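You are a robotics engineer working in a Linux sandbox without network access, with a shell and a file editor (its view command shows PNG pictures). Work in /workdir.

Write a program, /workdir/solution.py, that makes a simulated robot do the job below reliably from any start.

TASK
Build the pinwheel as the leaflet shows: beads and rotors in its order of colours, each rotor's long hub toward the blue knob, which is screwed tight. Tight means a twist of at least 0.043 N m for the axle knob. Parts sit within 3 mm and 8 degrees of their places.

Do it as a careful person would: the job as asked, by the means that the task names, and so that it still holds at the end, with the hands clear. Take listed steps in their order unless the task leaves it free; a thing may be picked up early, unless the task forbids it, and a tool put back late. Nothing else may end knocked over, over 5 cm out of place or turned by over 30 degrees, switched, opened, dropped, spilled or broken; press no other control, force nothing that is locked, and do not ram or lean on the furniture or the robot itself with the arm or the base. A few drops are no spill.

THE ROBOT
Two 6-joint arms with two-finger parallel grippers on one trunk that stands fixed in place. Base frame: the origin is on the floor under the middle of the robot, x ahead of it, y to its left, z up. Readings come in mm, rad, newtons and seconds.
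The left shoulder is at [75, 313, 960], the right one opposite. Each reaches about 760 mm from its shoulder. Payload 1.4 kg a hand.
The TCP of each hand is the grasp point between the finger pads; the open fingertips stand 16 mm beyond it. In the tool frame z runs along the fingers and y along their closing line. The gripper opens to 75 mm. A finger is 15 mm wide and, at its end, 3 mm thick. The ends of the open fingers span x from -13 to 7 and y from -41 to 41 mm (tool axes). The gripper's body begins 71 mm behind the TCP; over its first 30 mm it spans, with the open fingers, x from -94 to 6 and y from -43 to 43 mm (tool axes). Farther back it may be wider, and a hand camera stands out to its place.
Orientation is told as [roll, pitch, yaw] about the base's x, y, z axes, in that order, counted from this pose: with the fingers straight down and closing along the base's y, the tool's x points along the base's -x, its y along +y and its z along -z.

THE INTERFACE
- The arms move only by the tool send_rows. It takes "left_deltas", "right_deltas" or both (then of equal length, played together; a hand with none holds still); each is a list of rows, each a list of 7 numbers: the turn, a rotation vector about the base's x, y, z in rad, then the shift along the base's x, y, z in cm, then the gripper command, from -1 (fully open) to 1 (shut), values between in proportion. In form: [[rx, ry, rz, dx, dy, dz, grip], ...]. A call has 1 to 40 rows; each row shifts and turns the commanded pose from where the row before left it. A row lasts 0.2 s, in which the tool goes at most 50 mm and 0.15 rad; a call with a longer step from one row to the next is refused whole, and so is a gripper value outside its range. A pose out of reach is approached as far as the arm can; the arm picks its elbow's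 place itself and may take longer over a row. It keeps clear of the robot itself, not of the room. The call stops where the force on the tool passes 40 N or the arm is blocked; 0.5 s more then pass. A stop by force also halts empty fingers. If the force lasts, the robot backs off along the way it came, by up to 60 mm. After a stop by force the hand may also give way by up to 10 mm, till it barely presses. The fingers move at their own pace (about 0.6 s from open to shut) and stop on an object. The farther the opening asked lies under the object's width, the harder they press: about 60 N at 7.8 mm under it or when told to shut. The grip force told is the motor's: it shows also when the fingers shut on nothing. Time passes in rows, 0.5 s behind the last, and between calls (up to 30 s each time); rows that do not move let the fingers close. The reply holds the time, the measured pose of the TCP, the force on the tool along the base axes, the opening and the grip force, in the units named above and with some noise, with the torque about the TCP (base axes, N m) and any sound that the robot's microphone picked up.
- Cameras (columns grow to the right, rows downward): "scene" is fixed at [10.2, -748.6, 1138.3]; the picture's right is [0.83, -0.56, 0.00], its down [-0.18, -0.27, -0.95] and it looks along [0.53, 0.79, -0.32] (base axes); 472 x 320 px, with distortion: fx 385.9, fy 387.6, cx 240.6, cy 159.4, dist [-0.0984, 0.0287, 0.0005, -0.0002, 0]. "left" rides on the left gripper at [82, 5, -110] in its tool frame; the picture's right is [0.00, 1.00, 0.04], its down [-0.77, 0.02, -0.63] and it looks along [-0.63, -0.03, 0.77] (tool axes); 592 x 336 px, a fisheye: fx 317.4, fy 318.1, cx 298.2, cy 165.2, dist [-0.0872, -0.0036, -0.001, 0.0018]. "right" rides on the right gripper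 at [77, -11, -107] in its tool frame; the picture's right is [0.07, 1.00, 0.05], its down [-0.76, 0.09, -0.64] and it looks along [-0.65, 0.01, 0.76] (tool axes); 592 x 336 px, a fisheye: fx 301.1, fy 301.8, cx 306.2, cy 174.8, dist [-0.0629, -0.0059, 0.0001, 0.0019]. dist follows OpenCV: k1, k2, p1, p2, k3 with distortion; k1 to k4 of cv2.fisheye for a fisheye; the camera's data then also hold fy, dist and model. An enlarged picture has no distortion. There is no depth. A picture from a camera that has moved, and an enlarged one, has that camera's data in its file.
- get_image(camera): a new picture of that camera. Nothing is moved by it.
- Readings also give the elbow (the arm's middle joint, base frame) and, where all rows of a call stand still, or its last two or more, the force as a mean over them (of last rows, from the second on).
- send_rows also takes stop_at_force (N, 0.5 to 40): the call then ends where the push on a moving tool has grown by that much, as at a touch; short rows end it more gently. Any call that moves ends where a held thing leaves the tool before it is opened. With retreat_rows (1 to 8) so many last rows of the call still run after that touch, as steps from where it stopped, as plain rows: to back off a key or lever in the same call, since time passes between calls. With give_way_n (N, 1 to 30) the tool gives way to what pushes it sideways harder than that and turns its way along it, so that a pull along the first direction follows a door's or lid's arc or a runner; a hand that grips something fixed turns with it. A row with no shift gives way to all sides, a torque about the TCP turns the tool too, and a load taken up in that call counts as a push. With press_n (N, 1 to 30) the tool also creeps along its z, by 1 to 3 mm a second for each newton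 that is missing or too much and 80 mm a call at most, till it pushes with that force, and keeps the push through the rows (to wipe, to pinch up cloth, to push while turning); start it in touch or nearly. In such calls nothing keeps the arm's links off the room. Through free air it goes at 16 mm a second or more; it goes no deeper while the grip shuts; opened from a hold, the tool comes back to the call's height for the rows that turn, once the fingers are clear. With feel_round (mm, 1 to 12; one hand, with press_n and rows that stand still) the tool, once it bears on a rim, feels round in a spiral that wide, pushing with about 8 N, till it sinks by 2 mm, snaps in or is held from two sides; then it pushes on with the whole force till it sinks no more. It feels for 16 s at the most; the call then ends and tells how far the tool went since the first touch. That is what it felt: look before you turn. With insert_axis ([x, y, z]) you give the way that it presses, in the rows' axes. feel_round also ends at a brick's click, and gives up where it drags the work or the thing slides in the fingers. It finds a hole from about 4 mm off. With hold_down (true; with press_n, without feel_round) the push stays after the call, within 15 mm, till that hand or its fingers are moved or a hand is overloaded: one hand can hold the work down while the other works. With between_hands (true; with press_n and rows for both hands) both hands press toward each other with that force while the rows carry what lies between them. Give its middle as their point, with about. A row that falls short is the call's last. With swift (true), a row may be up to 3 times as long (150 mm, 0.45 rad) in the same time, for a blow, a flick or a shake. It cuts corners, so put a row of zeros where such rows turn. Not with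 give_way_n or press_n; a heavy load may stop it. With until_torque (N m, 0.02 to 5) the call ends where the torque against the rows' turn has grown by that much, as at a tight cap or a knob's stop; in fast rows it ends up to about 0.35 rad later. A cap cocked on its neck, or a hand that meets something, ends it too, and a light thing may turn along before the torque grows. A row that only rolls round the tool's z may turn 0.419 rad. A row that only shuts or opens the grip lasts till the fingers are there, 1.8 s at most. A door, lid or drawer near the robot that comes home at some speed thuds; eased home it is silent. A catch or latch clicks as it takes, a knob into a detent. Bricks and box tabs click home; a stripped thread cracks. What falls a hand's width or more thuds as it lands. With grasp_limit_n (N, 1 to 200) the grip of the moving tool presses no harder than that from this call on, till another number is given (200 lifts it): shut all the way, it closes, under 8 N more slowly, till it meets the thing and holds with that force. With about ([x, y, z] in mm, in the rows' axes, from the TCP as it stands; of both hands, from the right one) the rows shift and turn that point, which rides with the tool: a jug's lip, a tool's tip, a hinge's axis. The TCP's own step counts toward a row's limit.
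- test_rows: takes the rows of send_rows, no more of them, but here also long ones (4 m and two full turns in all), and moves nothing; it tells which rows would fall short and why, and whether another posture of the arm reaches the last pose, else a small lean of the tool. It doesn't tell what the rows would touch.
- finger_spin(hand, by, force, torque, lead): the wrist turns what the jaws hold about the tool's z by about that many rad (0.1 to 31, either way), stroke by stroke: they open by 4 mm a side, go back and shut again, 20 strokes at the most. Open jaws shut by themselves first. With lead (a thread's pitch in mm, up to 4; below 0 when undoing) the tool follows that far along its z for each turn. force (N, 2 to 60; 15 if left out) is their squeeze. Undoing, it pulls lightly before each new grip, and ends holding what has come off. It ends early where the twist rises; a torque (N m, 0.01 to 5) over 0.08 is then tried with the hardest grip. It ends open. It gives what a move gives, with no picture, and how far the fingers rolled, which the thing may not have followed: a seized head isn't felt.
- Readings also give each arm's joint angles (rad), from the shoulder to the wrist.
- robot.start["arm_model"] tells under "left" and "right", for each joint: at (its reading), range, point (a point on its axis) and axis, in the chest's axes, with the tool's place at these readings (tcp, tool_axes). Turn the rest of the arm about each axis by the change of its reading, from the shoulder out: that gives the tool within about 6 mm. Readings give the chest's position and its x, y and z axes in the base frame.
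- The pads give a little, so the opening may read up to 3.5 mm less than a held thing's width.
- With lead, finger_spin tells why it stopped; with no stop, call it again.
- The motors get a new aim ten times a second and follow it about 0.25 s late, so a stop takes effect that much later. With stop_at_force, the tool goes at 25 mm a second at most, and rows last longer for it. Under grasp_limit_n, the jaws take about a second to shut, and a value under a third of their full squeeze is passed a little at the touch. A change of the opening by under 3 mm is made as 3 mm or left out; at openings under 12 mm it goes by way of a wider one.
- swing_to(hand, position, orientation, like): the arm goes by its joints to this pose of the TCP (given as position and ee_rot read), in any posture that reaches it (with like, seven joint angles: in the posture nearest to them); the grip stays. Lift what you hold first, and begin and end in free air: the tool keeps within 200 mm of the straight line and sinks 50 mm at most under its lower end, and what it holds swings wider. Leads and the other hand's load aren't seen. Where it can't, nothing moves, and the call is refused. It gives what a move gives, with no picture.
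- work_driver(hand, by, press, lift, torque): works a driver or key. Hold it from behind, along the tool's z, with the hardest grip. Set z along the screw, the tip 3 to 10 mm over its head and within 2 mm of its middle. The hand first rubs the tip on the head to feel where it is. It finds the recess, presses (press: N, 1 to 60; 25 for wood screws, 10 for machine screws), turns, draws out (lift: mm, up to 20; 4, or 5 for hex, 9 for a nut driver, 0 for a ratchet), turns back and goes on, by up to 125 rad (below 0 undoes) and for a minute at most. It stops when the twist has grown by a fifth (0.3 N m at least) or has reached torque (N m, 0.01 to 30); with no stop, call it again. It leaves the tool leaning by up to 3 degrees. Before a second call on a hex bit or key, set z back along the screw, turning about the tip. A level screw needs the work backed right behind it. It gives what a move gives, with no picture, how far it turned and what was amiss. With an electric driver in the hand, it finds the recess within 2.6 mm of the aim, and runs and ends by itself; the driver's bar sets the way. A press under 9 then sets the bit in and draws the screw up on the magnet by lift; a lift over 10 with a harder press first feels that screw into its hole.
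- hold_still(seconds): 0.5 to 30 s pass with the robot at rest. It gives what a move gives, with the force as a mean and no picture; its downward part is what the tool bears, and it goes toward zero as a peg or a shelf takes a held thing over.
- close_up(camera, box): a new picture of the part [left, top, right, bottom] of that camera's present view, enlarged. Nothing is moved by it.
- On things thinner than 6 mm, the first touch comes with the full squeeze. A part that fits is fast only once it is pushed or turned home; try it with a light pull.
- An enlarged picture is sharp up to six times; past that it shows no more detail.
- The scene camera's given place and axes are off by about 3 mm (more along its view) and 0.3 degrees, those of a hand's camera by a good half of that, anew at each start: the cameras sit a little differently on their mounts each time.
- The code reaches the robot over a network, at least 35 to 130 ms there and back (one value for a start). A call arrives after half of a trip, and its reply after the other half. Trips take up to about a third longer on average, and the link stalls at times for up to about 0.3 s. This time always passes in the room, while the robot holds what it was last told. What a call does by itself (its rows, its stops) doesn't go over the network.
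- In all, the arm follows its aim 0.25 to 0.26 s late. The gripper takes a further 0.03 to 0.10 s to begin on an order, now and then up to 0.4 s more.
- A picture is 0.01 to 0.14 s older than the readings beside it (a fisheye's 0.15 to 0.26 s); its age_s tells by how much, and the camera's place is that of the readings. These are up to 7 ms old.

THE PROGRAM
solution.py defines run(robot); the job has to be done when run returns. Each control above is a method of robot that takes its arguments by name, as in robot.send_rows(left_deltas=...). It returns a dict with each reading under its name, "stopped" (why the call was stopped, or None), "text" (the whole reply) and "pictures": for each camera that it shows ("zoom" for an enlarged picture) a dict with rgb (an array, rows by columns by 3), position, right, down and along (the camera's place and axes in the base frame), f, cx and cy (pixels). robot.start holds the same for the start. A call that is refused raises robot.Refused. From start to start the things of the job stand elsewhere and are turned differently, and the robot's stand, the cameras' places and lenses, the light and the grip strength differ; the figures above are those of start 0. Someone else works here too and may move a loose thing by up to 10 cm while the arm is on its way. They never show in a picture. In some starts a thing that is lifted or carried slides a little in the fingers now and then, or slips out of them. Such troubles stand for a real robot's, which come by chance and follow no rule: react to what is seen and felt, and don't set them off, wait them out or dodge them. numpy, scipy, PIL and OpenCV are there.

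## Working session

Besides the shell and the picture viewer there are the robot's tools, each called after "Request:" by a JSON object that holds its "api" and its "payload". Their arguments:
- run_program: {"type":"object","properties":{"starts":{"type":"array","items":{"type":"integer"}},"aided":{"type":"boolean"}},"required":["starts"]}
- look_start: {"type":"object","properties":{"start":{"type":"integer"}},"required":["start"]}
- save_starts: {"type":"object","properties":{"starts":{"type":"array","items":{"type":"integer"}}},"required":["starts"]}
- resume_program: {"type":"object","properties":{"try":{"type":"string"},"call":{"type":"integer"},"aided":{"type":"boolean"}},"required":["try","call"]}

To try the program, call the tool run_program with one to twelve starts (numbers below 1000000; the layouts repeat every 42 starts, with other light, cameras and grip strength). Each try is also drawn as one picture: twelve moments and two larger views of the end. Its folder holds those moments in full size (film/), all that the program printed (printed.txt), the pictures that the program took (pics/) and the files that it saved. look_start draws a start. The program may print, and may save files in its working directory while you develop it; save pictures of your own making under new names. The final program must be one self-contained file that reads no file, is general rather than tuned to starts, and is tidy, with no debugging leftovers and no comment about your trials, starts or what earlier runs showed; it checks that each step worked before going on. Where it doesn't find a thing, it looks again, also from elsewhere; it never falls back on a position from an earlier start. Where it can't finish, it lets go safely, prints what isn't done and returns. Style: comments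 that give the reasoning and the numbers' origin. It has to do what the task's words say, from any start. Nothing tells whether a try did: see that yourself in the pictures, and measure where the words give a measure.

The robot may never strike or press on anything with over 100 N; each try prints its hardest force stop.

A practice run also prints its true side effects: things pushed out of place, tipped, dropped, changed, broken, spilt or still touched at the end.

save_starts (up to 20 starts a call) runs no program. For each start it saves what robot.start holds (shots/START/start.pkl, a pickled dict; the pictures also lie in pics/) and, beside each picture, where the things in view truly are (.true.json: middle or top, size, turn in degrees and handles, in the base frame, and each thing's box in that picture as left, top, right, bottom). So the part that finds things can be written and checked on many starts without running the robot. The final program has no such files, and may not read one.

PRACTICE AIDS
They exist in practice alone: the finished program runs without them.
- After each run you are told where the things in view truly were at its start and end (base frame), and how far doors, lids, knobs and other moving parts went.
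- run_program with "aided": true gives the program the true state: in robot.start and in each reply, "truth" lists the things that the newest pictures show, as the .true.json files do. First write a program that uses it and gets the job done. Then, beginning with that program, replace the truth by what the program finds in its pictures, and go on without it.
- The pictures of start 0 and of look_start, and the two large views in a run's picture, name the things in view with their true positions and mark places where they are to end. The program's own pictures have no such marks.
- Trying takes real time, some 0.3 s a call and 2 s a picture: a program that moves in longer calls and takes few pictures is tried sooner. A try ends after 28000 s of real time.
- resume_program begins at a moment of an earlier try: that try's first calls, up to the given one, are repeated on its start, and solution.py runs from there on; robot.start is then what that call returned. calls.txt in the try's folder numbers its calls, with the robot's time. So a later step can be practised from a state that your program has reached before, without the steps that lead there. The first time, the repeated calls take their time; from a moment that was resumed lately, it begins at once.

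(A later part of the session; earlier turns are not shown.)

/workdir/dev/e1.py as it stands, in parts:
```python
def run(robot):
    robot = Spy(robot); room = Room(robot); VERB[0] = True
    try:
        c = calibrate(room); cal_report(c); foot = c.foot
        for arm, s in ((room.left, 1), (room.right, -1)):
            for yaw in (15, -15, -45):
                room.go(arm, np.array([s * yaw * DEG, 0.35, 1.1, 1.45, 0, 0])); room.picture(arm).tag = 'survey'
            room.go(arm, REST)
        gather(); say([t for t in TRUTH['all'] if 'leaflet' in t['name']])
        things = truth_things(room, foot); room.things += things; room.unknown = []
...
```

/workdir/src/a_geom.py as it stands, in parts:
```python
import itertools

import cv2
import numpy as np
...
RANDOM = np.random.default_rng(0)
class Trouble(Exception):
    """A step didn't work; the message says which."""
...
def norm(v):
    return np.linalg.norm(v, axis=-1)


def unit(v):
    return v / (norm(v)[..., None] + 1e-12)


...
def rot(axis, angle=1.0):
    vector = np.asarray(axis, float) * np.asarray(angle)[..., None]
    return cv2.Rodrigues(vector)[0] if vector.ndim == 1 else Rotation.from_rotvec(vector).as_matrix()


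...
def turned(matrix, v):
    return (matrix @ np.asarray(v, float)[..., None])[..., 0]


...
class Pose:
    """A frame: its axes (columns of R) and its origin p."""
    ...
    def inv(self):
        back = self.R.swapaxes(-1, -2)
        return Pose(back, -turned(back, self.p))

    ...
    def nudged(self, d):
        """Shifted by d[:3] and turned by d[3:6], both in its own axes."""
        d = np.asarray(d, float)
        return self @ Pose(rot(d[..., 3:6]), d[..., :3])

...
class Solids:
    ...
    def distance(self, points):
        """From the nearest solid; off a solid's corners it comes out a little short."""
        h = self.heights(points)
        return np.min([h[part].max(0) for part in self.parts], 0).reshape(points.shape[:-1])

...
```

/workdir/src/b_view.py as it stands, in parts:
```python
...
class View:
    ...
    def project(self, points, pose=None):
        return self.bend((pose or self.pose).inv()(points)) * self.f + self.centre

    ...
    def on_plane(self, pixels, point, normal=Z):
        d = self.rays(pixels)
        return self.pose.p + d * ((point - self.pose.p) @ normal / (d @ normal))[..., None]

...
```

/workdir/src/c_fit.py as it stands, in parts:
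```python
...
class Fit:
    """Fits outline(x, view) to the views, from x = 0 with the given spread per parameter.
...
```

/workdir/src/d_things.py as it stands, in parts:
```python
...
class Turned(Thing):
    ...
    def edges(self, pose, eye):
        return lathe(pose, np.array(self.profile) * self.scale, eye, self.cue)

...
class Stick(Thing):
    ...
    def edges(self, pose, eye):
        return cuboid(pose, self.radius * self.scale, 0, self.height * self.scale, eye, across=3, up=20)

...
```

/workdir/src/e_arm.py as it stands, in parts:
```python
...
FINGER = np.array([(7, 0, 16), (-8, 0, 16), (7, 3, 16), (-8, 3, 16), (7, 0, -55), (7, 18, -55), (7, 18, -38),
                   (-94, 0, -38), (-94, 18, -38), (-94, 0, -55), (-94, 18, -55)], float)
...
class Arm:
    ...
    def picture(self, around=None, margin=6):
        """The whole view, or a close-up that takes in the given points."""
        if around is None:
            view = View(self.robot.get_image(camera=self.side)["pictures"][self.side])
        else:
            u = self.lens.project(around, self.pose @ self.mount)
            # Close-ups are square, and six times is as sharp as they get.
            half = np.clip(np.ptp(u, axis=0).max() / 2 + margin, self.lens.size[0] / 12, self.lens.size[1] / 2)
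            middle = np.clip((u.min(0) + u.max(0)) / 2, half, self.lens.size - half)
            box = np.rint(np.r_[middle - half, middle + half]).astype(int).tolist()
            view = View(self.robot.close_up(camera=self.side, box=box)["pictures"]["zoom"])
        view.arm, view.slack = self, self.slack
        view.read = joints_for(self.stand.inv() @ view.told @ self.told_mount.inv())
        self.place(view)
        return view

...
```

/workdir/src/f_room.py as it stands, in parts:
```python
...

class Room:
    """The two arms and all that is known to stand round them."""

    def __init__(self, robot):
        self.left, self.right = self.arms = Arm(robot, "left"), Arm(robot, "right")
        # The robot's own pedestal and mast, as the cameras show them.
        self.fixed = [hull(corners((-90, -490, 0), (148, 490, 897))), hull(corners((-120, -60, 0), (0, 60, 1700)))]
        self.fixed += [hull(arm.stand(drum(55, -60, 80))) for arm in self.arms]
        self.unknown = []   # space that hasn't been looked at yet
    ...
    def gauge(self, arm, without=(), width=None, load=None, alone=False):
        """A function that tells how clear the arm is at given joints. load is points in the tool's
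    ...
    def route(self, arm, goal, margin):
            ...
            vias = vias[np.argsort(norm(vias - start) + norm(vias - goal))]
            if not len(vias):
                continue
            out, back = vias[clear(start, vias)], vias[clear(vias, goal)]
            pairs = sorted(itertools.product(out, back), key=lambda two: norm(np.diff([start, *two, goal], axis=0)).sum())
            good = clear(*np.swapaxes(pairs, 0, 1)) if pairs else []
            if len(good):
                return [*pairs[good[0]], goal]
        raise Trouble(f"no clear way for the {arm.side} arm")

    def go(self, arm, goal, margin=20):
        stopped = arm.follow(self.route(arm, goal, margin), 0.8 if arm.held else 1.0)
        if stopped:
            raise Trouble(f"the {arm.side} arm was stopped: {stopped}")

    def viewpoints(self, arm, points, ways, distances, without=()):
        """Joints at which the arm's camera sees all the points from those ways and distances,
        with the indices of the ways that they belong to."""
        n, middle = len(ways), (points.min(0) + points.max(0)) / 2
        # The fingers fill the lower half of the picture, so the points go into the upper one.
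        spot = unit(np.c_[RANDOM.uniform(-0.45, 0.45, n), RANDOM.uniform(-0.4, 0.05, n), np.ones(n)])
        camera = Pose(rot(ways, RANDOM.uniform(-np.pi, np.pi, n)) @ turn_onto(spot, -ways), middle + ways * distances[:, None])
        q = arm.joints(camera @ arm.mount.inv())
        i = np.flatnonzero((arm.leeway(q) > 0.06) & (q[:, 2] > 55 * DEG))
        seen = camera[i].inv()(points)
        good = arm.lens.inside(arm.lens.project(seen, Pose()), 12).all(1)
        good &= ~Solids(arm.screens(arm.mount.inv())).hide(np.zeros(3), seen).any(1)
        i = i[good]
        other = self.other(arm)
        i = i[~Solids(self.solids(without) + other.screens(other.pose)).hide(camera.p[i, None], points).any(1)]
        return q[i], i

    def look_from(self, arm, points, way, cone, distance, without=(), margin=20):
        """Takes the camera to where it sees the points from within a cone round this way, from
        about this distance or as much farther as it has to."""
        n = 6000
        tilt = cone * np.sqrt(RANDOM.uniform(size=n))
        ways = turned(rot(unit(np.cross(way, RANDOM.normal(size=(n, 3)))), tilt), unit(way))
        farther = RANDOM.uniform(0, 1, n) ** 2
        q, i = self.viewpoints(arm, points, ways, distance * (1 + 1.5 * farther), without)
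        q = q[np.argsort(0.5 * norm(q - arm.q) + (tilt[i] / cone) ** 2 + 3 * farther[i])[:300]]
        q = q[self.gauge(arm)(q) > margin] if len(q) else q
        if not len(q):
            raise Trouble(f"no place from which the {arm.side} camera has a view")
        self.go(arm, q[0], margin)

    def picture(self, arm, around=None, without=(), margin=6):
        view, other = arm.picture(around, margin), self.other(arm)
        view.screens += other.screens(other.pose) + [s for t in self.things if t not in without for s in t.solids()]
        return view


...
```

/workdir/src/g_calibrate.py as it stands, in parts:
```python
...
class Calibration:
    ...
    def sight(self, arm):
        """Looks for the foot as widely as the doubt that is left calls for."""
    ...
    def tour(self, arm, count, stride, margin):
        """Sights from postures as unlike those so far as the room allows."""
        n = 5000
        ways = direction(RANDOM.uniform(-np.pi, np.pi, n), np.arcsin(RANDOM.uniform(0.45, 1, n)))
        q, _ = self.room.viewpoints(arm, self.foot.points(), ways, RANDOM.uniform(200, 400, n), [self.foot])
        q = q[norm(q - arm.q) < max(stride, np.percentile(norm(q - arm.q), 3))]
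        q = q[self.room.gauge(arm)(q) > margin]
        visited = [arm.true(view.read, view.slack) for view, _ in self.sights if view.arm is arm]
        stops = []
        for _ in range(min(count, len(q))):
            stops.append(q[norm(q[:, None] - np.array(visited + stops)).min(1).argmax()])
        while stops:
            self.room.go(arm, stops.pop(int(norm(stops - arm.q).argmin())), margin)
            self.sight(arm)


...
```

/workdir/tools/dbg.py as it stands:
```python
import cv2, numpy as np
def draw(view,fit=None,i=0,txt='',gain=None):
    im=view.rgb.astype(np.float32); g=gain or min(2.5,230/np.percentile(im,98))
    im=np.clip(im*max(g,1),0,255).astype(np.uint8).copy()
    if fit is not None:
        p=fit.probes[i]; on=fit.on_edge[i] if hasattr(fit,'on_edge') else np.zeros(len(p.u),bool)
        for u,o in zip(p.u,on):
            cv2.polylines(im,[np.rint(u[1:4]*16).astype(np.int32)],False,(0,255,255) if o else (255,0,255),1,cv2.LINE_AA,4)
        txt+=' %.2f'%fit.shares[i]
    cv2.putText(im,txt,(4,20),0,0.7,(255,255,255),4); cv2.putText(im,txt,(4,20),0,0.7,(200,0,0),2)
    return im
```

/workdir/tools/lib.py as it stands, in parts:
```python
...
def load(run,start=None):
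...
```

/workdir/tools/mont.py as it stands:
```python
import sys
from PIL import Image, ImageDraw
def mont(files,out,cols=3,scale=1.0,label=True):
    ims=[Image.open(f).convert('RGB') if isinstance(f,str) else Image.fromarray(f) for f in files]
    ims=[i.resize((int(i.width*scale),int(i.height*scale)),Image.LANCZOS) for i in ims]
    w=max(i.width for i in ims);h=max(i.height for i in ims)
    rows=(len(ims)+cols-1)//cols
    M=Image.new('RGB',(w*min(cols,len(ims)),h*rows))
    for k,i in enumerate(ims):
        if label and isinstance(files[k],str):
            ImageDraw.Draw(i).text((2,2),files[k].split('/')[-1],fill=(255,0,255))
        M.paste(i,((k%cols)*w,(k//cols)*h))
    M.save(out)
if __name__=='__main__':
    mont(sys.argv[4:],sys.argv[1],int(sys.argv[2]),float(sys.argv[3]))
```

View /workdir/v/a.png

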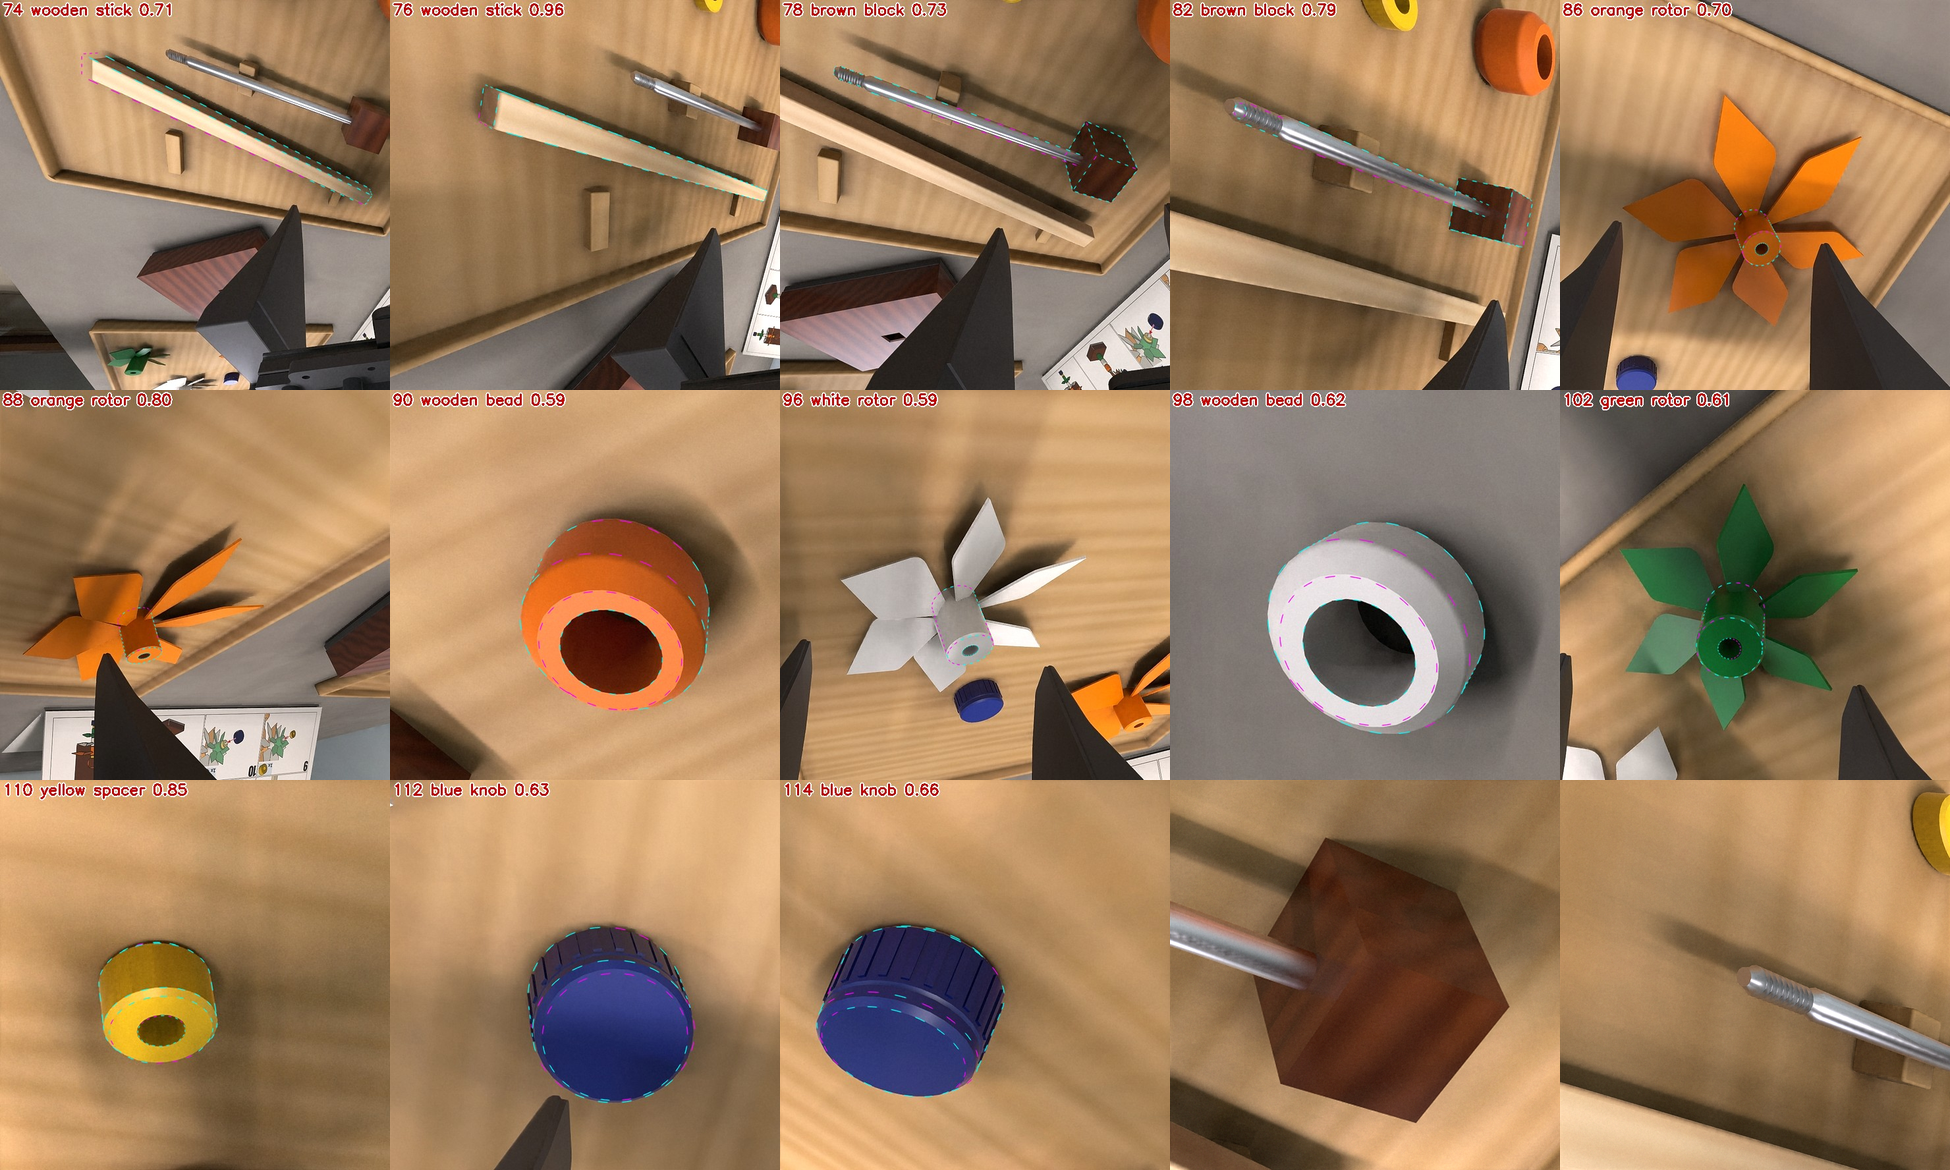

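```bash
cd /workdir && python3 - <<'E'
p='/workdir/src/f_room.py'; s=open(p).read()
s=s.replace('''    def viewpoints(self''','''    def go_to_first(self, arm, goals, margin=20):
        """To the first of a few goals that there is a way to; tells which, or None."""
        for i, goal in enumerate(goals[:4]):
            try:
                self.go(arm, goal, margin)
                return i
            except NoWay:
                continue

    def viewpoints(self''')
s=s.replace('raise Trouble(f"no clear way','raise NoWay(f"no clear way')
s=s.replace('''class Room:''','''class NoWay(Trouble):
    pass


class Room:''')
a=s.index('    def look_from'); b=s.index('    def picture')
s=s[:a]+'''    def look_from(self, arm, points, way, cone, distance, without=(), margin=20):
        """Takes the camera to where it sees the points from about this way and distance. It strays
        by up to three times the cone's angle, and goes farther off, where it has to."""
        n = 8000
        stray, farther = 3 * RANDOM.uniform(size=n) ** 1.5, RANDOM.uniform(size=n) ** 2
        ways = turned(rot(unit(np.cross(way, RANDOM.normal(size=(n, 3)))), cone * stray), unit(way))
        q, i = self.viewpoints(arm, points, ways, distance * (1 + 1.5 * farther), without)
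        q = q[np.argsort(0.6 * norm(q - arm.q) + stray[i] ** 2 + 3 * farther[i])[:600]]
        if not len(q) or self.go_to_first(arm, q[self.gauge(arm)(q) > margin], margin) is None:
            raise NoWay(f"no place from which the {arm.side} camera has a view")

'''+s[b:]
open(p,'w').write(s)
p='/workdir/src/g_calibrate.py'; s=open(p).read()
s=s.replace('''            self.room.go(arm, stops.pop(int(norm(stops - arm.q).argmin())), margin)
            self.sight(arm)
''','''            if self.room.go_to_first(arm, [stops.pop(int(norm(stops - arm.q).argmin()))], margin) is not None:
                self.sight(arm)
''')
open(p,'w').write(s)
p='/workdir/src/e_arm.py'; s=open(p).read()
s=s.replace('''        if around is None:
            view''','''        time.sleep(0.4)     # pictures are up to 0.26 s old, and must show the arm at rest
        if around is None:
            view''')
open(p,'w').write(s)
p='/workdir/src/a_geom.py'; s=open(p).read()
s=s.replace("import itertools\n","import itertools\nimport time\n")
open(p,'w').write(s)
E
sed -i 's/VERB\[0\] = True/VERB[0] = False/' dev/e1.py
cat > /tmp/t3.py <<'E'
exec(open('/workdir/tools/lib.py').read())
room,V,L=load(sys.argv[1]); ims=[]
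for v in V:
    if v.tag!='hand' or v.size[1]<500: continue
    R,p,w,q=v.fits['hand']; T=Pose(R,p); im=draw(v,gain=2.0)
    for sg in(1,-1):
        for pt,u in zip(FINGER,v.project(T((FINGER+Y*w/2)*[1,sg,1]))): cv2.circle(im,tuple(int(x) for x in u),3,(255,0,0) if sg>0 else (0,255,0),-1)
    ims.append(im)
mont(ims,'v/a.png',3,1)
E
python3 tools/build.py hooks aid e1
```

```text
1167 lines
```

Request:
{"api": "run_program", "payload": {"starts": [1,3,6], "aided": true}}

```text
start 1: the program ran to its end; ended at 314 s after 136 calls; force stops 0; side effects: none; picture: runs/011_start1/film.png
truly, at the start (base frame, mm): pinwheel foot middle [411.0, -30.0, 757.0], turned -44.0 degrees; square stick middle [382.0, 133.0, 757.0], turned 93.0 degrees; axle block middle [382.0, 176.0, 762.0], turned -76.0 degrees; pinwheel rotor middle [527.0, -226.0, 760.0], turned 8.0 degrees; large bead middle [407.0, 261.0, 761.0], turned -143.0 degrees; pinwheel rotor middle [446.0, -392.0, 760.0], turned -55.0 degrees; large bead middle [283.0, 374.0, 756.0], turned 47.0 degrees; pinwheel rotor middle [361.0, -264.0, 760.0], turned -94.0 degrees; large bead middle [277.0, 292.0, 761.0], turned 120.0 degrees; axle spacer middle [209.0, 195.0, 746.0], turned 92.0 degrees; axle spacer middle [350.0, 224.0, 751.0], turned 178.0 degrees; axle knob middle [514.0, -351.0, 754.0], turned -178.0 degrees; stick parts tray middle [369.0, 200.0, 752.0], turned -76.0 degrees; rotor tray middle [486.0, -308.0, 749.0], turned -79.0 degrees; pinwheel leaflet middle [713.0, 53.0, 874.0], turned -73.0 degrees
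truly, at the end (base frame, mm): pinwheel foot middle [411.0, -30.0, 757.0], turned -44.0 degrees; square stick middle [382.0, 133.0, 757.0], turned 93.0 degrees; axle block middle [382.0, 176.0, 762.0], turned -76.0 degrees; pinwheel rotor middle [527.0, -226.0, 760.0], turned 8.0 degrees; large bead middle [407.0, 261.0, 761.0], turned -143.0 degrees; pinwheel rotor middle [446.0, -392.0, 760.0], turned -55.0 degrees; large bead middle [283.0, 374.0, 756.0], turned 47.0 degrees; pinwheel rotor middle [361.0, -264.0, 760.0], turned -94.0 degrees; large bead middle [277.0, 292.0, 761.0], turned 120.0 degrees; axle spacer middle [209.0, 195.0, 746.0], turned 92.0 degrees; axle spacer middle [350.0, 224.0, 751.0], turned 178.0 degrees; axle knob middle [514.0, -351.0, 754.0], turned -178.0 degrees; stick parts tray middle [369.0, 200.0, 752.0], turned -76.0 degrees; rotor tray middle [486.0, -308.0, 749.0], turned -79.0 degrees
[ 57  139] cal n 26 rms [0.8 0.9 0.8 0.6 0.6 0.5] max 2.2 scale 1.0209 foot [404.2 -27.5 775.8]
[ 71  160] [{'name': 'pinwheel leaflet', 'centre': [713.0, 53.0, 874.0], 'size': [420.0, 193.0, 265.0], 'yaw': -73.0, 'tilt': 0, 'foot_top_z': [742.0, 1007.0]}]
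[ 73  164] wooden stick [-0.4  0.8 -2.2] [-0.4  0.2 -0.6] 0.92 dist 177
[ 75  171] wooden stick [ 0.8  1.4 -2.4] [ 0.7 -0.  -0.5] 0.94 dist 125
[ 77  176] brown block [ 1.3 -0.6 -0.7] [ 0.  -0.2 -0.7] 0.71 dist 195
[ 81  182] brown block [ 1.   0.2 -0.7] [ 0.4 -0.8 -0.2] 0.89 dist 229
[ 85  188] orange rotor [-0.7  0.   0.9] [-0.5  0.6  0. ] 0.59 dist 244
[ 87  193] orange rotor [-2.1 -2.8  2.3] [-0.5  1.2  0. ] 0.84 dist 237
[ 89  198] wooden bead [ 2.3  0.4 -0.5] [-0.4 -0.5  0. ] 0.6 dist 171
[ 91  202] wooden bead [ 0.7  0.2 -0.2] [ 0.1 -0.2  0. ] 0.59 dist 162
[ 93  206] white rotor [-0.2  0.7  1.4] [-0.3 -0.5  0. ] 0.5 dist 199
[ 95  212] white rotor [-4.4 -2.3  2.9] [-0.6  0.7  0. ] 0.6 dist 183
[ 97  217] wooden bead [2.3 0.9 0.3] [-0.2 -0.5 -0. ] 0.6 dist 169
[ 99  221] wooden bead [ 2.6 -1.1  0.7] [-0.1 -0.4 -0. ] 0.5 dist 160
[101  226] green rotor [-2.7  1.6  3.9] [-0.2 -0.9 -0. ] 0.61 dist 193
[103  232] green rotor [ 1.5  3.  -2.3] [-0.9  0.   0. ] 0.86 dist 180
[105  238] wooden bead [1.1 0.6 0.1] [-0.2 -0.5  0. ] 0.65 dist 166
[105  238] no place from which the left camera has a view
[107  242] yellow spacer [ 1.2  1.  -0.1] [-0.   0.1  0. ] 0.95 dist 169
[109  246] yellow spacer [ 0.8  1.7 -0.1] [ 0.3 -0.  -0. ] 1.0 dist 198
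[111  251] yellow spacer [ 1.2  1.2 -0.2] [ 0.2 -0.   0. ] 0.91 dist 162
[113  256] yellow spacer [ 0.6  0.6 -0.6] [0.3 0.  0. ] 0.93 dist 153
[115  261] blue knob [-0.4  1.4  3.5] [-0.2 -0.7 -0. ] 0.61 dist 176
[117  267] blue knob [-1.9 -1.7  2.4] [-0.6  1.2  0. ] 0.61 dist 183
[136  314] real 279.93510007858276 36.531064835

start 3: the program ran to its end; ended at 339 s after 138 calls; force stops 0; side effects: none; picture: runs/011_start3/film.png
truly, at the start (base frame, mm): pinwheel foot middle [527.0, -79.0, 762.0], turned -138.0 degrees; square stick middle [484.0, 90.0, 765.0], turned -75.0 degrees; axle block middle [452.0, 151.0, 768.0], turned -109.0 degrees; pinwheel rotor middle [591.0, -259.0, 764.0], turned -129.0 degrees; large bead middle [580.0, 345.0, 761.0], turned 14.0 degrees; pinwheel rotor middle [509.0, -399.0, 764.0], turned -56.0 degrees; large bead middle [445.0, 261.0, 766.0], turned 139.0 degrees; pinwheel rotor middle [451.0, -252.0, 764.0], turned 21.0 degrees; large bead middle [359.0, 352.0, 761.0], turned 72.0 degrees; axle spacer middle [336.0, 220.0, 756.0], turned -6.0 degrees; axle spacer middle [369.0, 117.0, 756.0], turned 68.0 degrees; axle knob middle [594.0, -391.0, 758.0], turned -38.0 degrees; stick parts tray middle [452.0, 178.0, 757.0], turned -70.0 degrees; rotor tray middle [555.0, -328.0, 754.0], turned -80.0 degrees
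truly, at the end (base frame, mm): pinwheel foot middle [527.0, -79.0, 762.0], turned -138.0 degrees; square stick middle [484.0, 90.0, 765.0], turned -75.0 degrees; axle block middle [452.0, 151.0, 768.0], turned -109.0 degrees; pinwheel rotor middle [591.0, -259.0, 764.0], turned -129.0 degrees; large bead middle [580.0, 345.0, 761.0], turned 14.0 degrees; pinwheel rotor middle [509.0, -399.0, 764.0], turned -56.0 degrees; large bead middle [486.0, 184.0, 766.0], turned 140.0 degrees; pinwheel rotor middle [451.0, -252.0, 764.0], turned 21.0 degrees; large bead middle [359.0, 352.0, 761.0], turned 72.0 degrees; axle spacer middle [336.0, 220.0, 756.0], turned -6.0 degrees; axle spacer middle [369.0, 117.0, 756.0], turned 68.0 degrees; axle knob middle [594.0, -391.0, 758.0], turned -38.0 degrees; stick parts tray middle [452.0, 178.0, 757.0], turned -70.0 degrees; rotor tray middle [555.0, -328.0, 754.0], turned -80.0 degrees
[ 57  146] cal n 25 rms [0.7 1.  0.5 0.3 0.3 0.4] max 2.6 scale 0.9801 foot [524.8 -77.2 776.8]
[ 71  168] [{'name': 'pinwheel leaflet', 'centre': [805.0, 35.0, 879.0], 'size': [420.0, 193.0, 265.0], 'yaw': -70.0, 'tilt': 0, 'foot_top_z': [747.0, 1012.0]}]
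[ 73  172] wooden stick [ 0.1 -0.   0.8] [ 1.1 -0.5  0.2] 0.96 dist 191
[ 75  177] wooden stick [ 2.4  0.6 -0.9] [ 2.7 -0.1 -0.5] 0.91 dist 294
[ 77  182] brown block [ 0.6 -0.4 -0.5] [ 0.3  1.4 -0.9] 0.72 dist 220
[ 81  190] brown block [ 0.8 -0.2  1.1] [ 0.3  0.7 -0.3] 0.66 dist 191
[ 85  195] orange rotor [-0.4 -0.9 -1.6] [ 1.4 -0.7  0. ] 0.67 dist 223
[ 87  201] orange rotor [-0.3  0.9 -2.2] [-0.5  0.7 -0. ] 0.68 dist 208
[ 89  208] wooden bead [ 2.9 -0.5  1.1] [ 0.2 -0.1 -0. ] 0.62 dist 192
[ 91  214] wooden bead [ 0.9 -1.4 -0.2] [-0.1 -0.1 -0. ] 0.61 dist 164
[ 93  221] white rotor [-4.3 -0.   1.1] [-0.3  0.  -0. ] 0.63 dist 194
[ 95  226] white rotor [-4.1 -2.4  1.3] [-0.3  1.2  0. ] 0.56 dist 184
[ 97  232] wooden bead [-0.2 -0.1 -0. ] [-0.  0.  0.] 0.11 dist 172
[ 99  237] wooden bead [-2.4 -2.7 -0.1] [ 0.3 -0.1  0. ] 0.23 dist 167
[101  242] green rotor [-3.7 -0.2  3. ] [ 0.4 -0.1 -0. ] 0.68 dist 184
[103  247] green rotor [ 0.5  3.1 -2.1] [-0.8  0.1 -0. ] 0.68 dist 176
[105  252] wooden bead [2.4 1.1 1.2] [-0.  -0.3 -0. ] 0.74 dist 171
[107  257] wooden bead [3.1 1.  1. ] [ 0.5 -0.4  0. ] 0.67 dist 158
[109  264] yellow spacer [1.8 1.8 1.1] [ 0.1 -0.4  0. ] 0.88 dist 159
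[111  268] yellow spacer [1.7 1.  1.1] [ 0.  -0.2  0. ] 0.93 dist 164
[113  274] yellow spacer [ 0.2 -0.8  0.8] [-0.3 -0.4  0. ] 0.9 dist 185
[115  279] yellow spacer [0.7 0.2 0.4] [ 0.  -0.3 -0. ] 0.92 dist 153
[117  286] blue knob [-3.4  0.7  2.1] [-0.1 -0.5 -0. ] 0.63 dist 168
[119  292] blue knob [-3.6 -1.4  0.9] [ 0.3 -0.6 -0. ] 0.67 dist 156
[138  339] real 283.8736238479614 31.247763822

start 6: the program ran to its end; ended at 317 s after 132 calls; force stops 0; side effects: none; picture: runs/011_start6/film.png
truly, at the start (base frame, mm): pinwheel foot middle [553.0, -158.0, 747.0], turned -84.0 degrees; square stick middle [528.0, 5.0, 747.0], turned 97.0 degrees; axle block middle [505.0, 89.0, 751.0], turned -66.0 degrees; pinwheel rotor middle [515.0, -352.0, 749.0], turned 35.0 degrees; large bead middle [690.0, 176.0, 746.0], turned -150.0 degrees; pinwheel rotor middle [385.0, -504.0, 749.0], turned -55.0 degrees; large bead middle [552.0, 285.0, 746.0], turned -25.0 degrees; pinwheel rotor middle [373.0, -317.0, 749.0], turned 144.0 degrees; large bead middle [421.0, 297.0, 746.0], turned 3.0 degrees; axle spacer middle [503.0, 37.0, 741.0], turned 50.0 degrees; axle spacer middle [373.0, 98.0, 736.0], turned 180.0 degrees; axle knob middle [570.0, -444.0, 743.0], turned -75.0 degrees; stick parts tray middle [519.0, 107.0, 742.0], turned -93.0 degrees; rotor tray middle [464.0, -415.0, 739.0], turned -92.0 degrees
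truly, at the end (base frame, mm): pinwheel foot middle [553.0, -158.0, 747.0], turned -84.0 degrees; square stick middle [528.0, 5.0, 747.0], turned 97.0 degrees; axle block middle [505.0, 89.0, 751.0], turned -66.0 degrees; pinwheel rotor middle [515.0, -352.0, 749.0], turned 35.0 degrees; large bead middle [690.0, 176.0, 746.0], turned -150.0 degrees; pinwheel rotor middle [385.0, -504.0, 749.0], turned -55.0 degrees; large bead middle [552.0, 285.0, 746.0], turned -25.0 degrees; pinwheel rotor middle [373.0, -317.0, 749.0], turned 144.0 degrees; large bead middle [421.0, 297.0, 746.0], turned 3.0 degrees; axle spacer middle [503.0, 37.0, 741.0], turned 50.0 degrees; axle spacer middle [373.0, 98.0, 736.0], turned 180.0 degrees; axle knob middle [570.0, -444.0, 743.0], turned -75.0 degrees; rotor tray middle [464.0, -415.0, 739.0], turned -92.0 degrees; stick parts tray middle [519.0, 107.0, 742.0], turned -93.0 degrees
[ 51  129] cal n 22 rms [0.8 0.6 0.7 0.3 0.3 0.7] max 2.0 scale 0.9945 foot [ 550.2 -160.4  763.6]
[ 65  151] [{'name': 'pinwheel leaflet', 'centre': [795.0, -111.0, 865.0], 'size': [420.0, 193.0, 265.0], 'yaw': -98.0, 'tilt': 0, 'foot_top_z': [732.0, 997.0]}]
[ 67  155] wooden stick [ 0.2 -1.6 -0.8] [-2.1 -0.5 -0.2] 0.99 dist 197
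[ 69  160] wooden stick [ 2.4 -1.9 -3.7] [-0.  -0.8  0.1] 0.95 dist 153
[ 71  164] brown block [-0.4 -4.1  0.3] [ 0.1 -0.1 -0.4] 0.86 dist 180
[ 75  170] brown block [ 0.1 -2.6  0. ] [-0.1  0.2  0.4] 0.86 dist 253
[ 79  176] orange rotor [ 1.6 -0.9  0.1] [-0.8  0.7  0. ] 0.61 dist 287
[ 81  181] orange rotor [ 2.7 -0.4 -0.8] [-0.2 -0.4  0. ] 0.61 dist 265
[ 83  189] wooden bead [-0.  -1.7 -0.8] [-0.5 -0.2 -0. ] 0.63 dist 202
[ 85  197] wooden bead [-0.8 -0.7  1. ] [ 0.2 -0.1 -0. ] 0.64 dist 186
[ 87  201] white rotor [-0.6  0.1  3. ] [ 0.2 -0.1  0. ] 0.56 dist 224
[ 89  206] white rotor [ 2.7 -1.3 -0.8] [ 0.4  0.1 -0. ] 0.49 dist 203
[ 91  212] wooden bead [2.6 0.5 0.2] [-0.2 -0.1 -0. ] 0.54 dist 200
[ 93  217] wooden bead [-0.7 -1.8  1.1] [-0.1  0.2  0. ] 0.6 dist 160
[ 95  223] green rotor [ 1.6 -2.7 -5.1] [ 0.4  1.8 -0. ] 0.67 dist 182
[ 97  227] green rotor [ 2.7  0.1 -1.5] [-0.9  0.5  0. ] 0.68 dist 189
[ 99  233] wooden bead [-0.6 -2.4  1. ] [-0.3  0.  -0. ] 0.66 dist 171
[101  239] wooden bead [-1.8 -2.7  0.1] [ 0.2 -0.   0. ] 0.64 dist 159
[103  245] yellow spacer [1.3 0.6 0.6] [-0.3 -0.3 -0. ] 0.95 dist 158
[105  249] yellow spacer [-0.6 -1.5 -0.9] [ 0.2  0.1 -0. ] 0.85 dist 154
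[107  254] yellow spacer [ 1.2 -2.1  0.5] [-0.2 -0.4 -0. ] 0.92 dist 180
[109  259] yellow spacer [-0.2 -1.4 -0.1] [ 0.1  0.1 -0. ] 0.88 dist 152
[111  264] blue knob [2.5 0.7 2.3] [ 0.  -0.9 -0. ] 0.54 dist 170
[113  269] blue knob [ 1.7 -0.6  0.9] [-0.  -0.8  0. ] 0.66 dist 166
[132  317] real 270.51243329048157 33.609142019
```

```bash
cd /workdir && python3 /tmp/t3.py 011_start3 && cat > /tmp/t4.py <<'E'
exec(open('/workdir/tools/lib.py').read())
out={}
def setp(t,p):
    if isinstance(t,Bead): t.profile=(8.75+p[0],0),(12.2+p[1],0),(16.4,6.5+p[2]),(16.4,22.45-p[2]),(12.2+p[1],28.95),(8.75+p[0],28.95)
    if isinstance(t,Spacer): t.profile=(3.2+p[0],0),(7+p[1],0),(7.7,.8+p[2]),(7.7,8.05-p[2]),(7+p[1],8.85),(3.2+p[0],8.85)
    if isinstance(t,Knob): t.profile=(2.5,0),(11.6,0),(12.57,1+p[0]),(12.57,12+p[2]),(11.2+p[1],13.4),(0,13.4)
    if isinstance(t,Rotor): t.profile=(3.2+p[0],0),(9.3+p[1],0),(9.3+p[1],25.15),(3.2+p[0],25.15)
    if isinstance(t,Block):
        t.axle_height=19+p[0]*3; t.axle_end=115.1+p[3]; r=2.85+p[1]/2; t.shaft=(0,-102.5),(r,-102.5),(r,-9.5),(2.1,-8.5),(0,-8.5); r=2.1+p[2]/2; t.thread=(0,-8.5),(r,-8.5),(r,-.7),(1.5,0),(0,0)
for run in('011_start1','011_start3','011_start6'):
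    room,V,L=load(run)
    for v in V:
        if v.tag not in v.fits or v.tag=='hand' or 'stick' in v.tag or v.fits[v.tag][2]<.45: continue
        c,k=v.tag.split(); P=Pose(*v.fits[v.tag][:2]); t=eval(k.capitalize())(P,None if c=='wooden' else c)
        sp=[1,1,1.5,.01,.01,.01*t.square,.4,.5,.6,.5]
        if k=='rotor':
            P0=min((Pose(*x[1:]) for x in L['things'] if x[0]==v.tag),key=lambda Q:norm(Q.p-P.p)); top=v.on_plane(v.project(P(Z*25.15*t.scale)),P0(Z*25.15*t.scale)); P=Pose(p=top-Z*25.15*t.scale); sp[2]=.2; k=v.tag
        def o(x,view): setp(t,x[6:]); return t.edges(P.nudged(x),view.pose.p)
        f=Fit(o,sp,[v]); out.setdefault(k,[]).append(np.r_[f.x[6:],f.share])
for k in out: print(k,len(out[k]),np.median(out[k],0),np.std(out[k],0))
print(np.array(out['block']))
E
python3 /tmp/t4.py
```

```text
block 6 [-0.14 -0.84  0.25 -0.18  0.88] [0.13 0.58 0.36 0.32 0.05]
orange rotor 6 [ 0.04 -0.15  0.    0.    0.69] [0.04 0.37 0.   0.   0.08]
bead 15 [ 0.03  0.35 -0.37  0.    0.9 ] [0.02 0.03 0.17 0.   0.03]
white rotor 6 [0.07 0.42 0.   0.   0.62] [0.04 0.14 0.   0.   0.08]
green rotor 6 [ 0.08 -0.34  0.    0.    0.69] [0.02 0.36 0.   0.   0.07]
spacer 12 [ 0.09 -0.08  0.02  0.    0.95] [0.02 0.18 0.03 0.   0.05]
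knob 6 [0.18 0.74 0.34 0.   0.82] [0.65 0.35 0.09 0.   0.04]
[[-0.12 -1.15  0.32 -0.14  0.91]
 [-0.47 -0.    0.6   0.25  0.96]
 [-0.19 -0.98  0.19 -0.65  0.8 ]
 [-0.14 -1.57  0.12  0.27  0.85]
 [-0.14 -0.69  0.34 -0.22  0.88]
 [-0.1  -0.01 -0.55 -0.32  0.89]]
```

View /workdir/v/a.png

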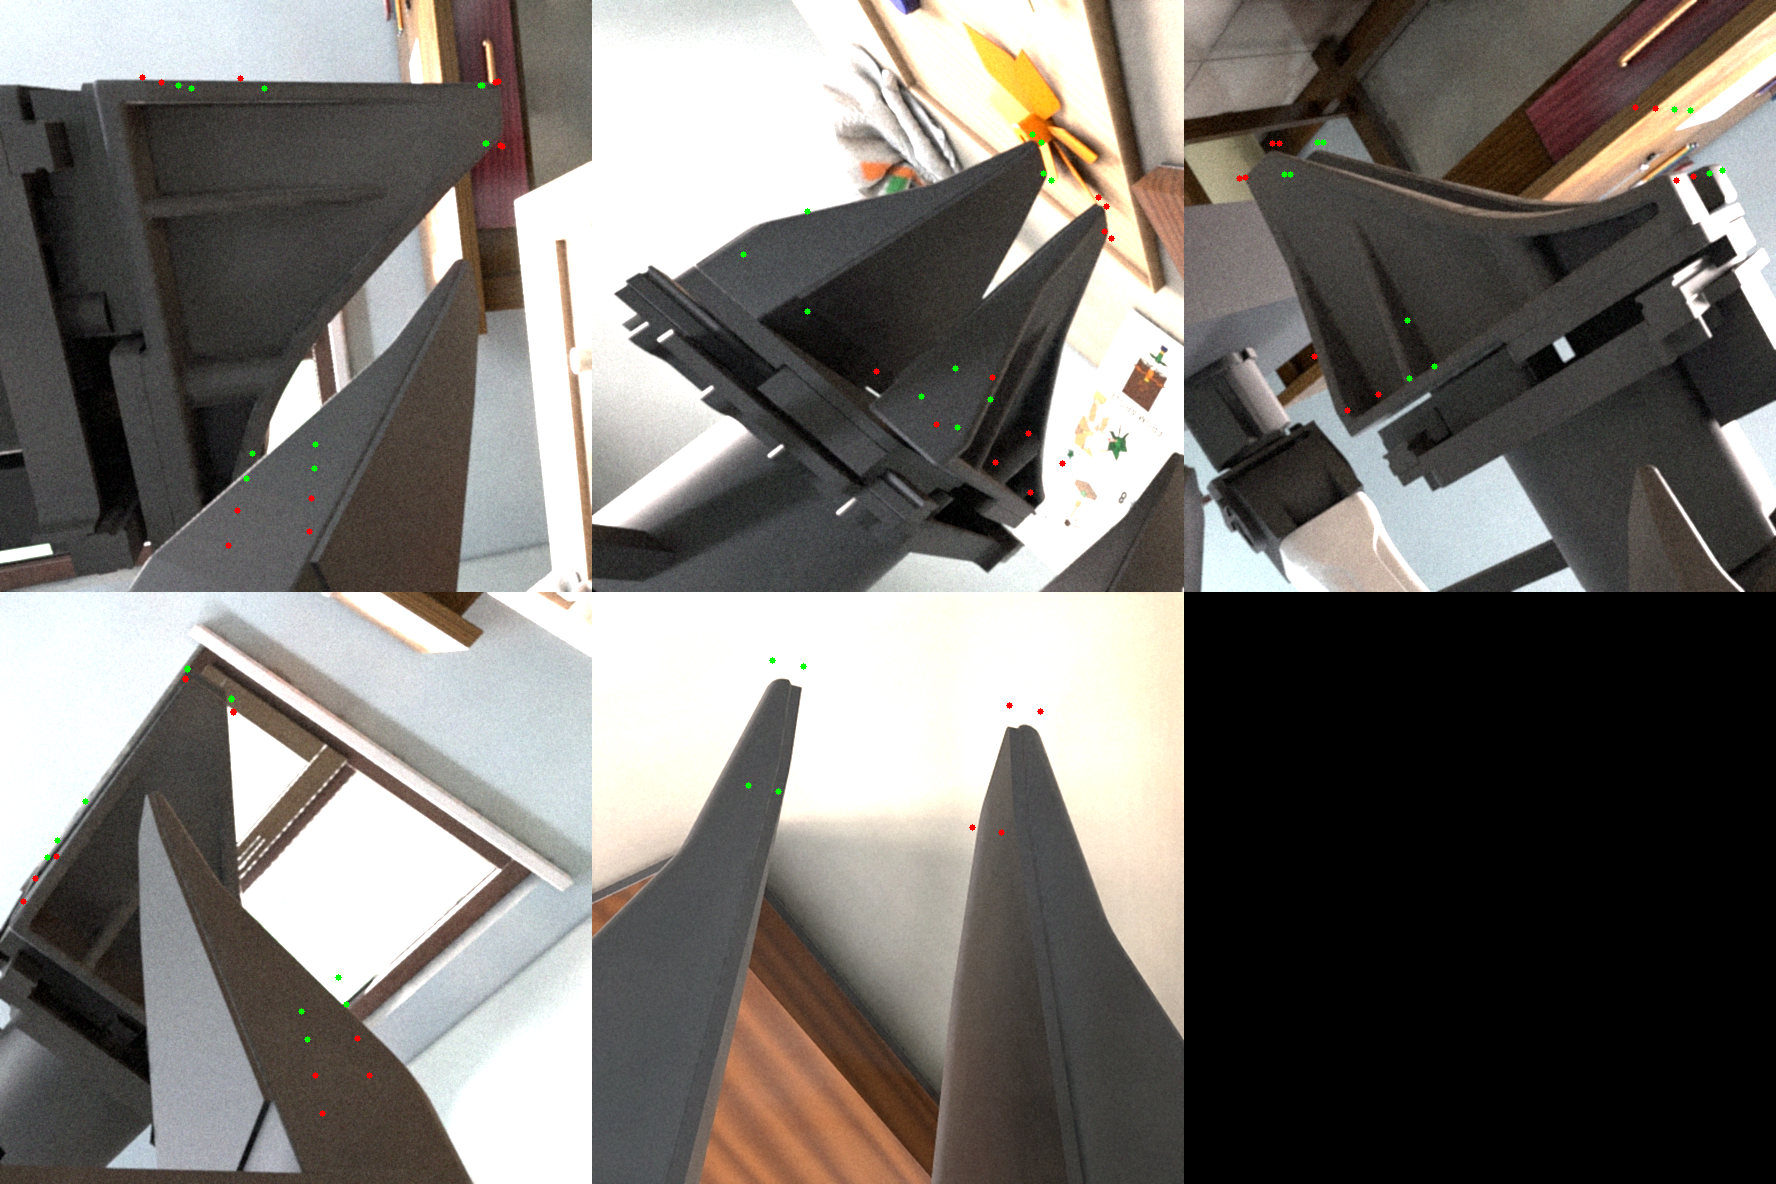

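```bash
cd /workdir && cat > /tmp/t5.py <<'E'
exec(open('/workdir/tools/lib.py').read())
room,V,L=load('011_start3'); H=[v for v in V if v.tag=='hand' and v.size[1]>500]
R,p,w,q=H[0].fits['hand']; T=Pose(R,p); print(w)
def bp(v,px,pt,n): print(T.inv()(v.on_plane(np.array(px,float),T(pt),T.R@n)).round(1).tolist())
bp(H[0],[(500,90),(500,137),(480,160),(440,200),(380,270),(325,325),(290,380),(268,440),(300,81),(97,82)],(0,w/2+2,0),Y)
bp(H[2],np.array([(1247,178),(1270,152),(1380,190),(1470,213),(1560,213),(1620,203),(1670,178)])-[1184,0],(0,w/2+1,0),Y)
bp(H[1],np.array([(1030,143),(900,185),(810,212),(755,228),(695,265),(765,318),(650,267),(616,293),(990,570),(1035,515)])-[592,0],(6,0,0),X)
bp(H[4],np.array([(800,687),(770,683),(1008,728),(1037,733)])-[592,592],(6,0,0),X)
ims=[]
for run in('011_start1','011_start3','011_start6'):
    room,V,L=load(run)
    ims+=[v.rgb for v in V if v.tag=='tip'][:1]
    ims+=[cv2.resize(v.rgb[max(0,int(u[1])-70):int(u[1])+70,max(0,int(u[0])-70):int(u[0])+70],(592,592),interpolation=cv2.INTER_CUBIC) for v in V if 'rotor' in v.tag for u in [v.project(Pose(*v.fits[v.tag][:2])(Z*12))]][1::2]
mont(ims[:8],'v/a.png',4,0.7)
E
python3 /tmp/t5.py
```

```text
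19.8
[[5.1, 11.9, 16.5], [-5.8, 11.9, 15.7], [-11.2, 11.9, 10.5], [-20.3, 11.9, 0.1], [-36.3, 11.9, -15.5], [-48.6, 11.9, -29.4], [-61.3, 11.9, -38.8], [-75.8, 11.9, -45.6], [7.1, 11.9, -27.7], [6.9, 11.9, -66.2]]
[[6.0, 10.9, 15.3], [-4.7, 10.9, 15.7], [-27.1, 10.9, -11.6], [-45.1, 10.9, -30.7], [-64.6, 10.9, -44.0], [-77.8, 10.9, -50.4], [-89.8, 10.9, -52.3]]
[[6.0, -12.1, 14.1], [6.0, -21.9, -18.0], [6.0, -28.4, -37.7], [6.0, -32.1, -48.9], [6.0, -32.6, -63.6], [6.0, -14.8, -62.3], [6.0, -37.4, -70.1], [6.0, -36.7, -78.6], [6.0, 60.9, -72.0], [6.0, 58.7, -55.7]]
[[6.0, -9.9, 14.0], [6.0, -12.8, 13.7], [6.0, 9.9, 13.7], [6.0, 12.7, 13.8]]
```

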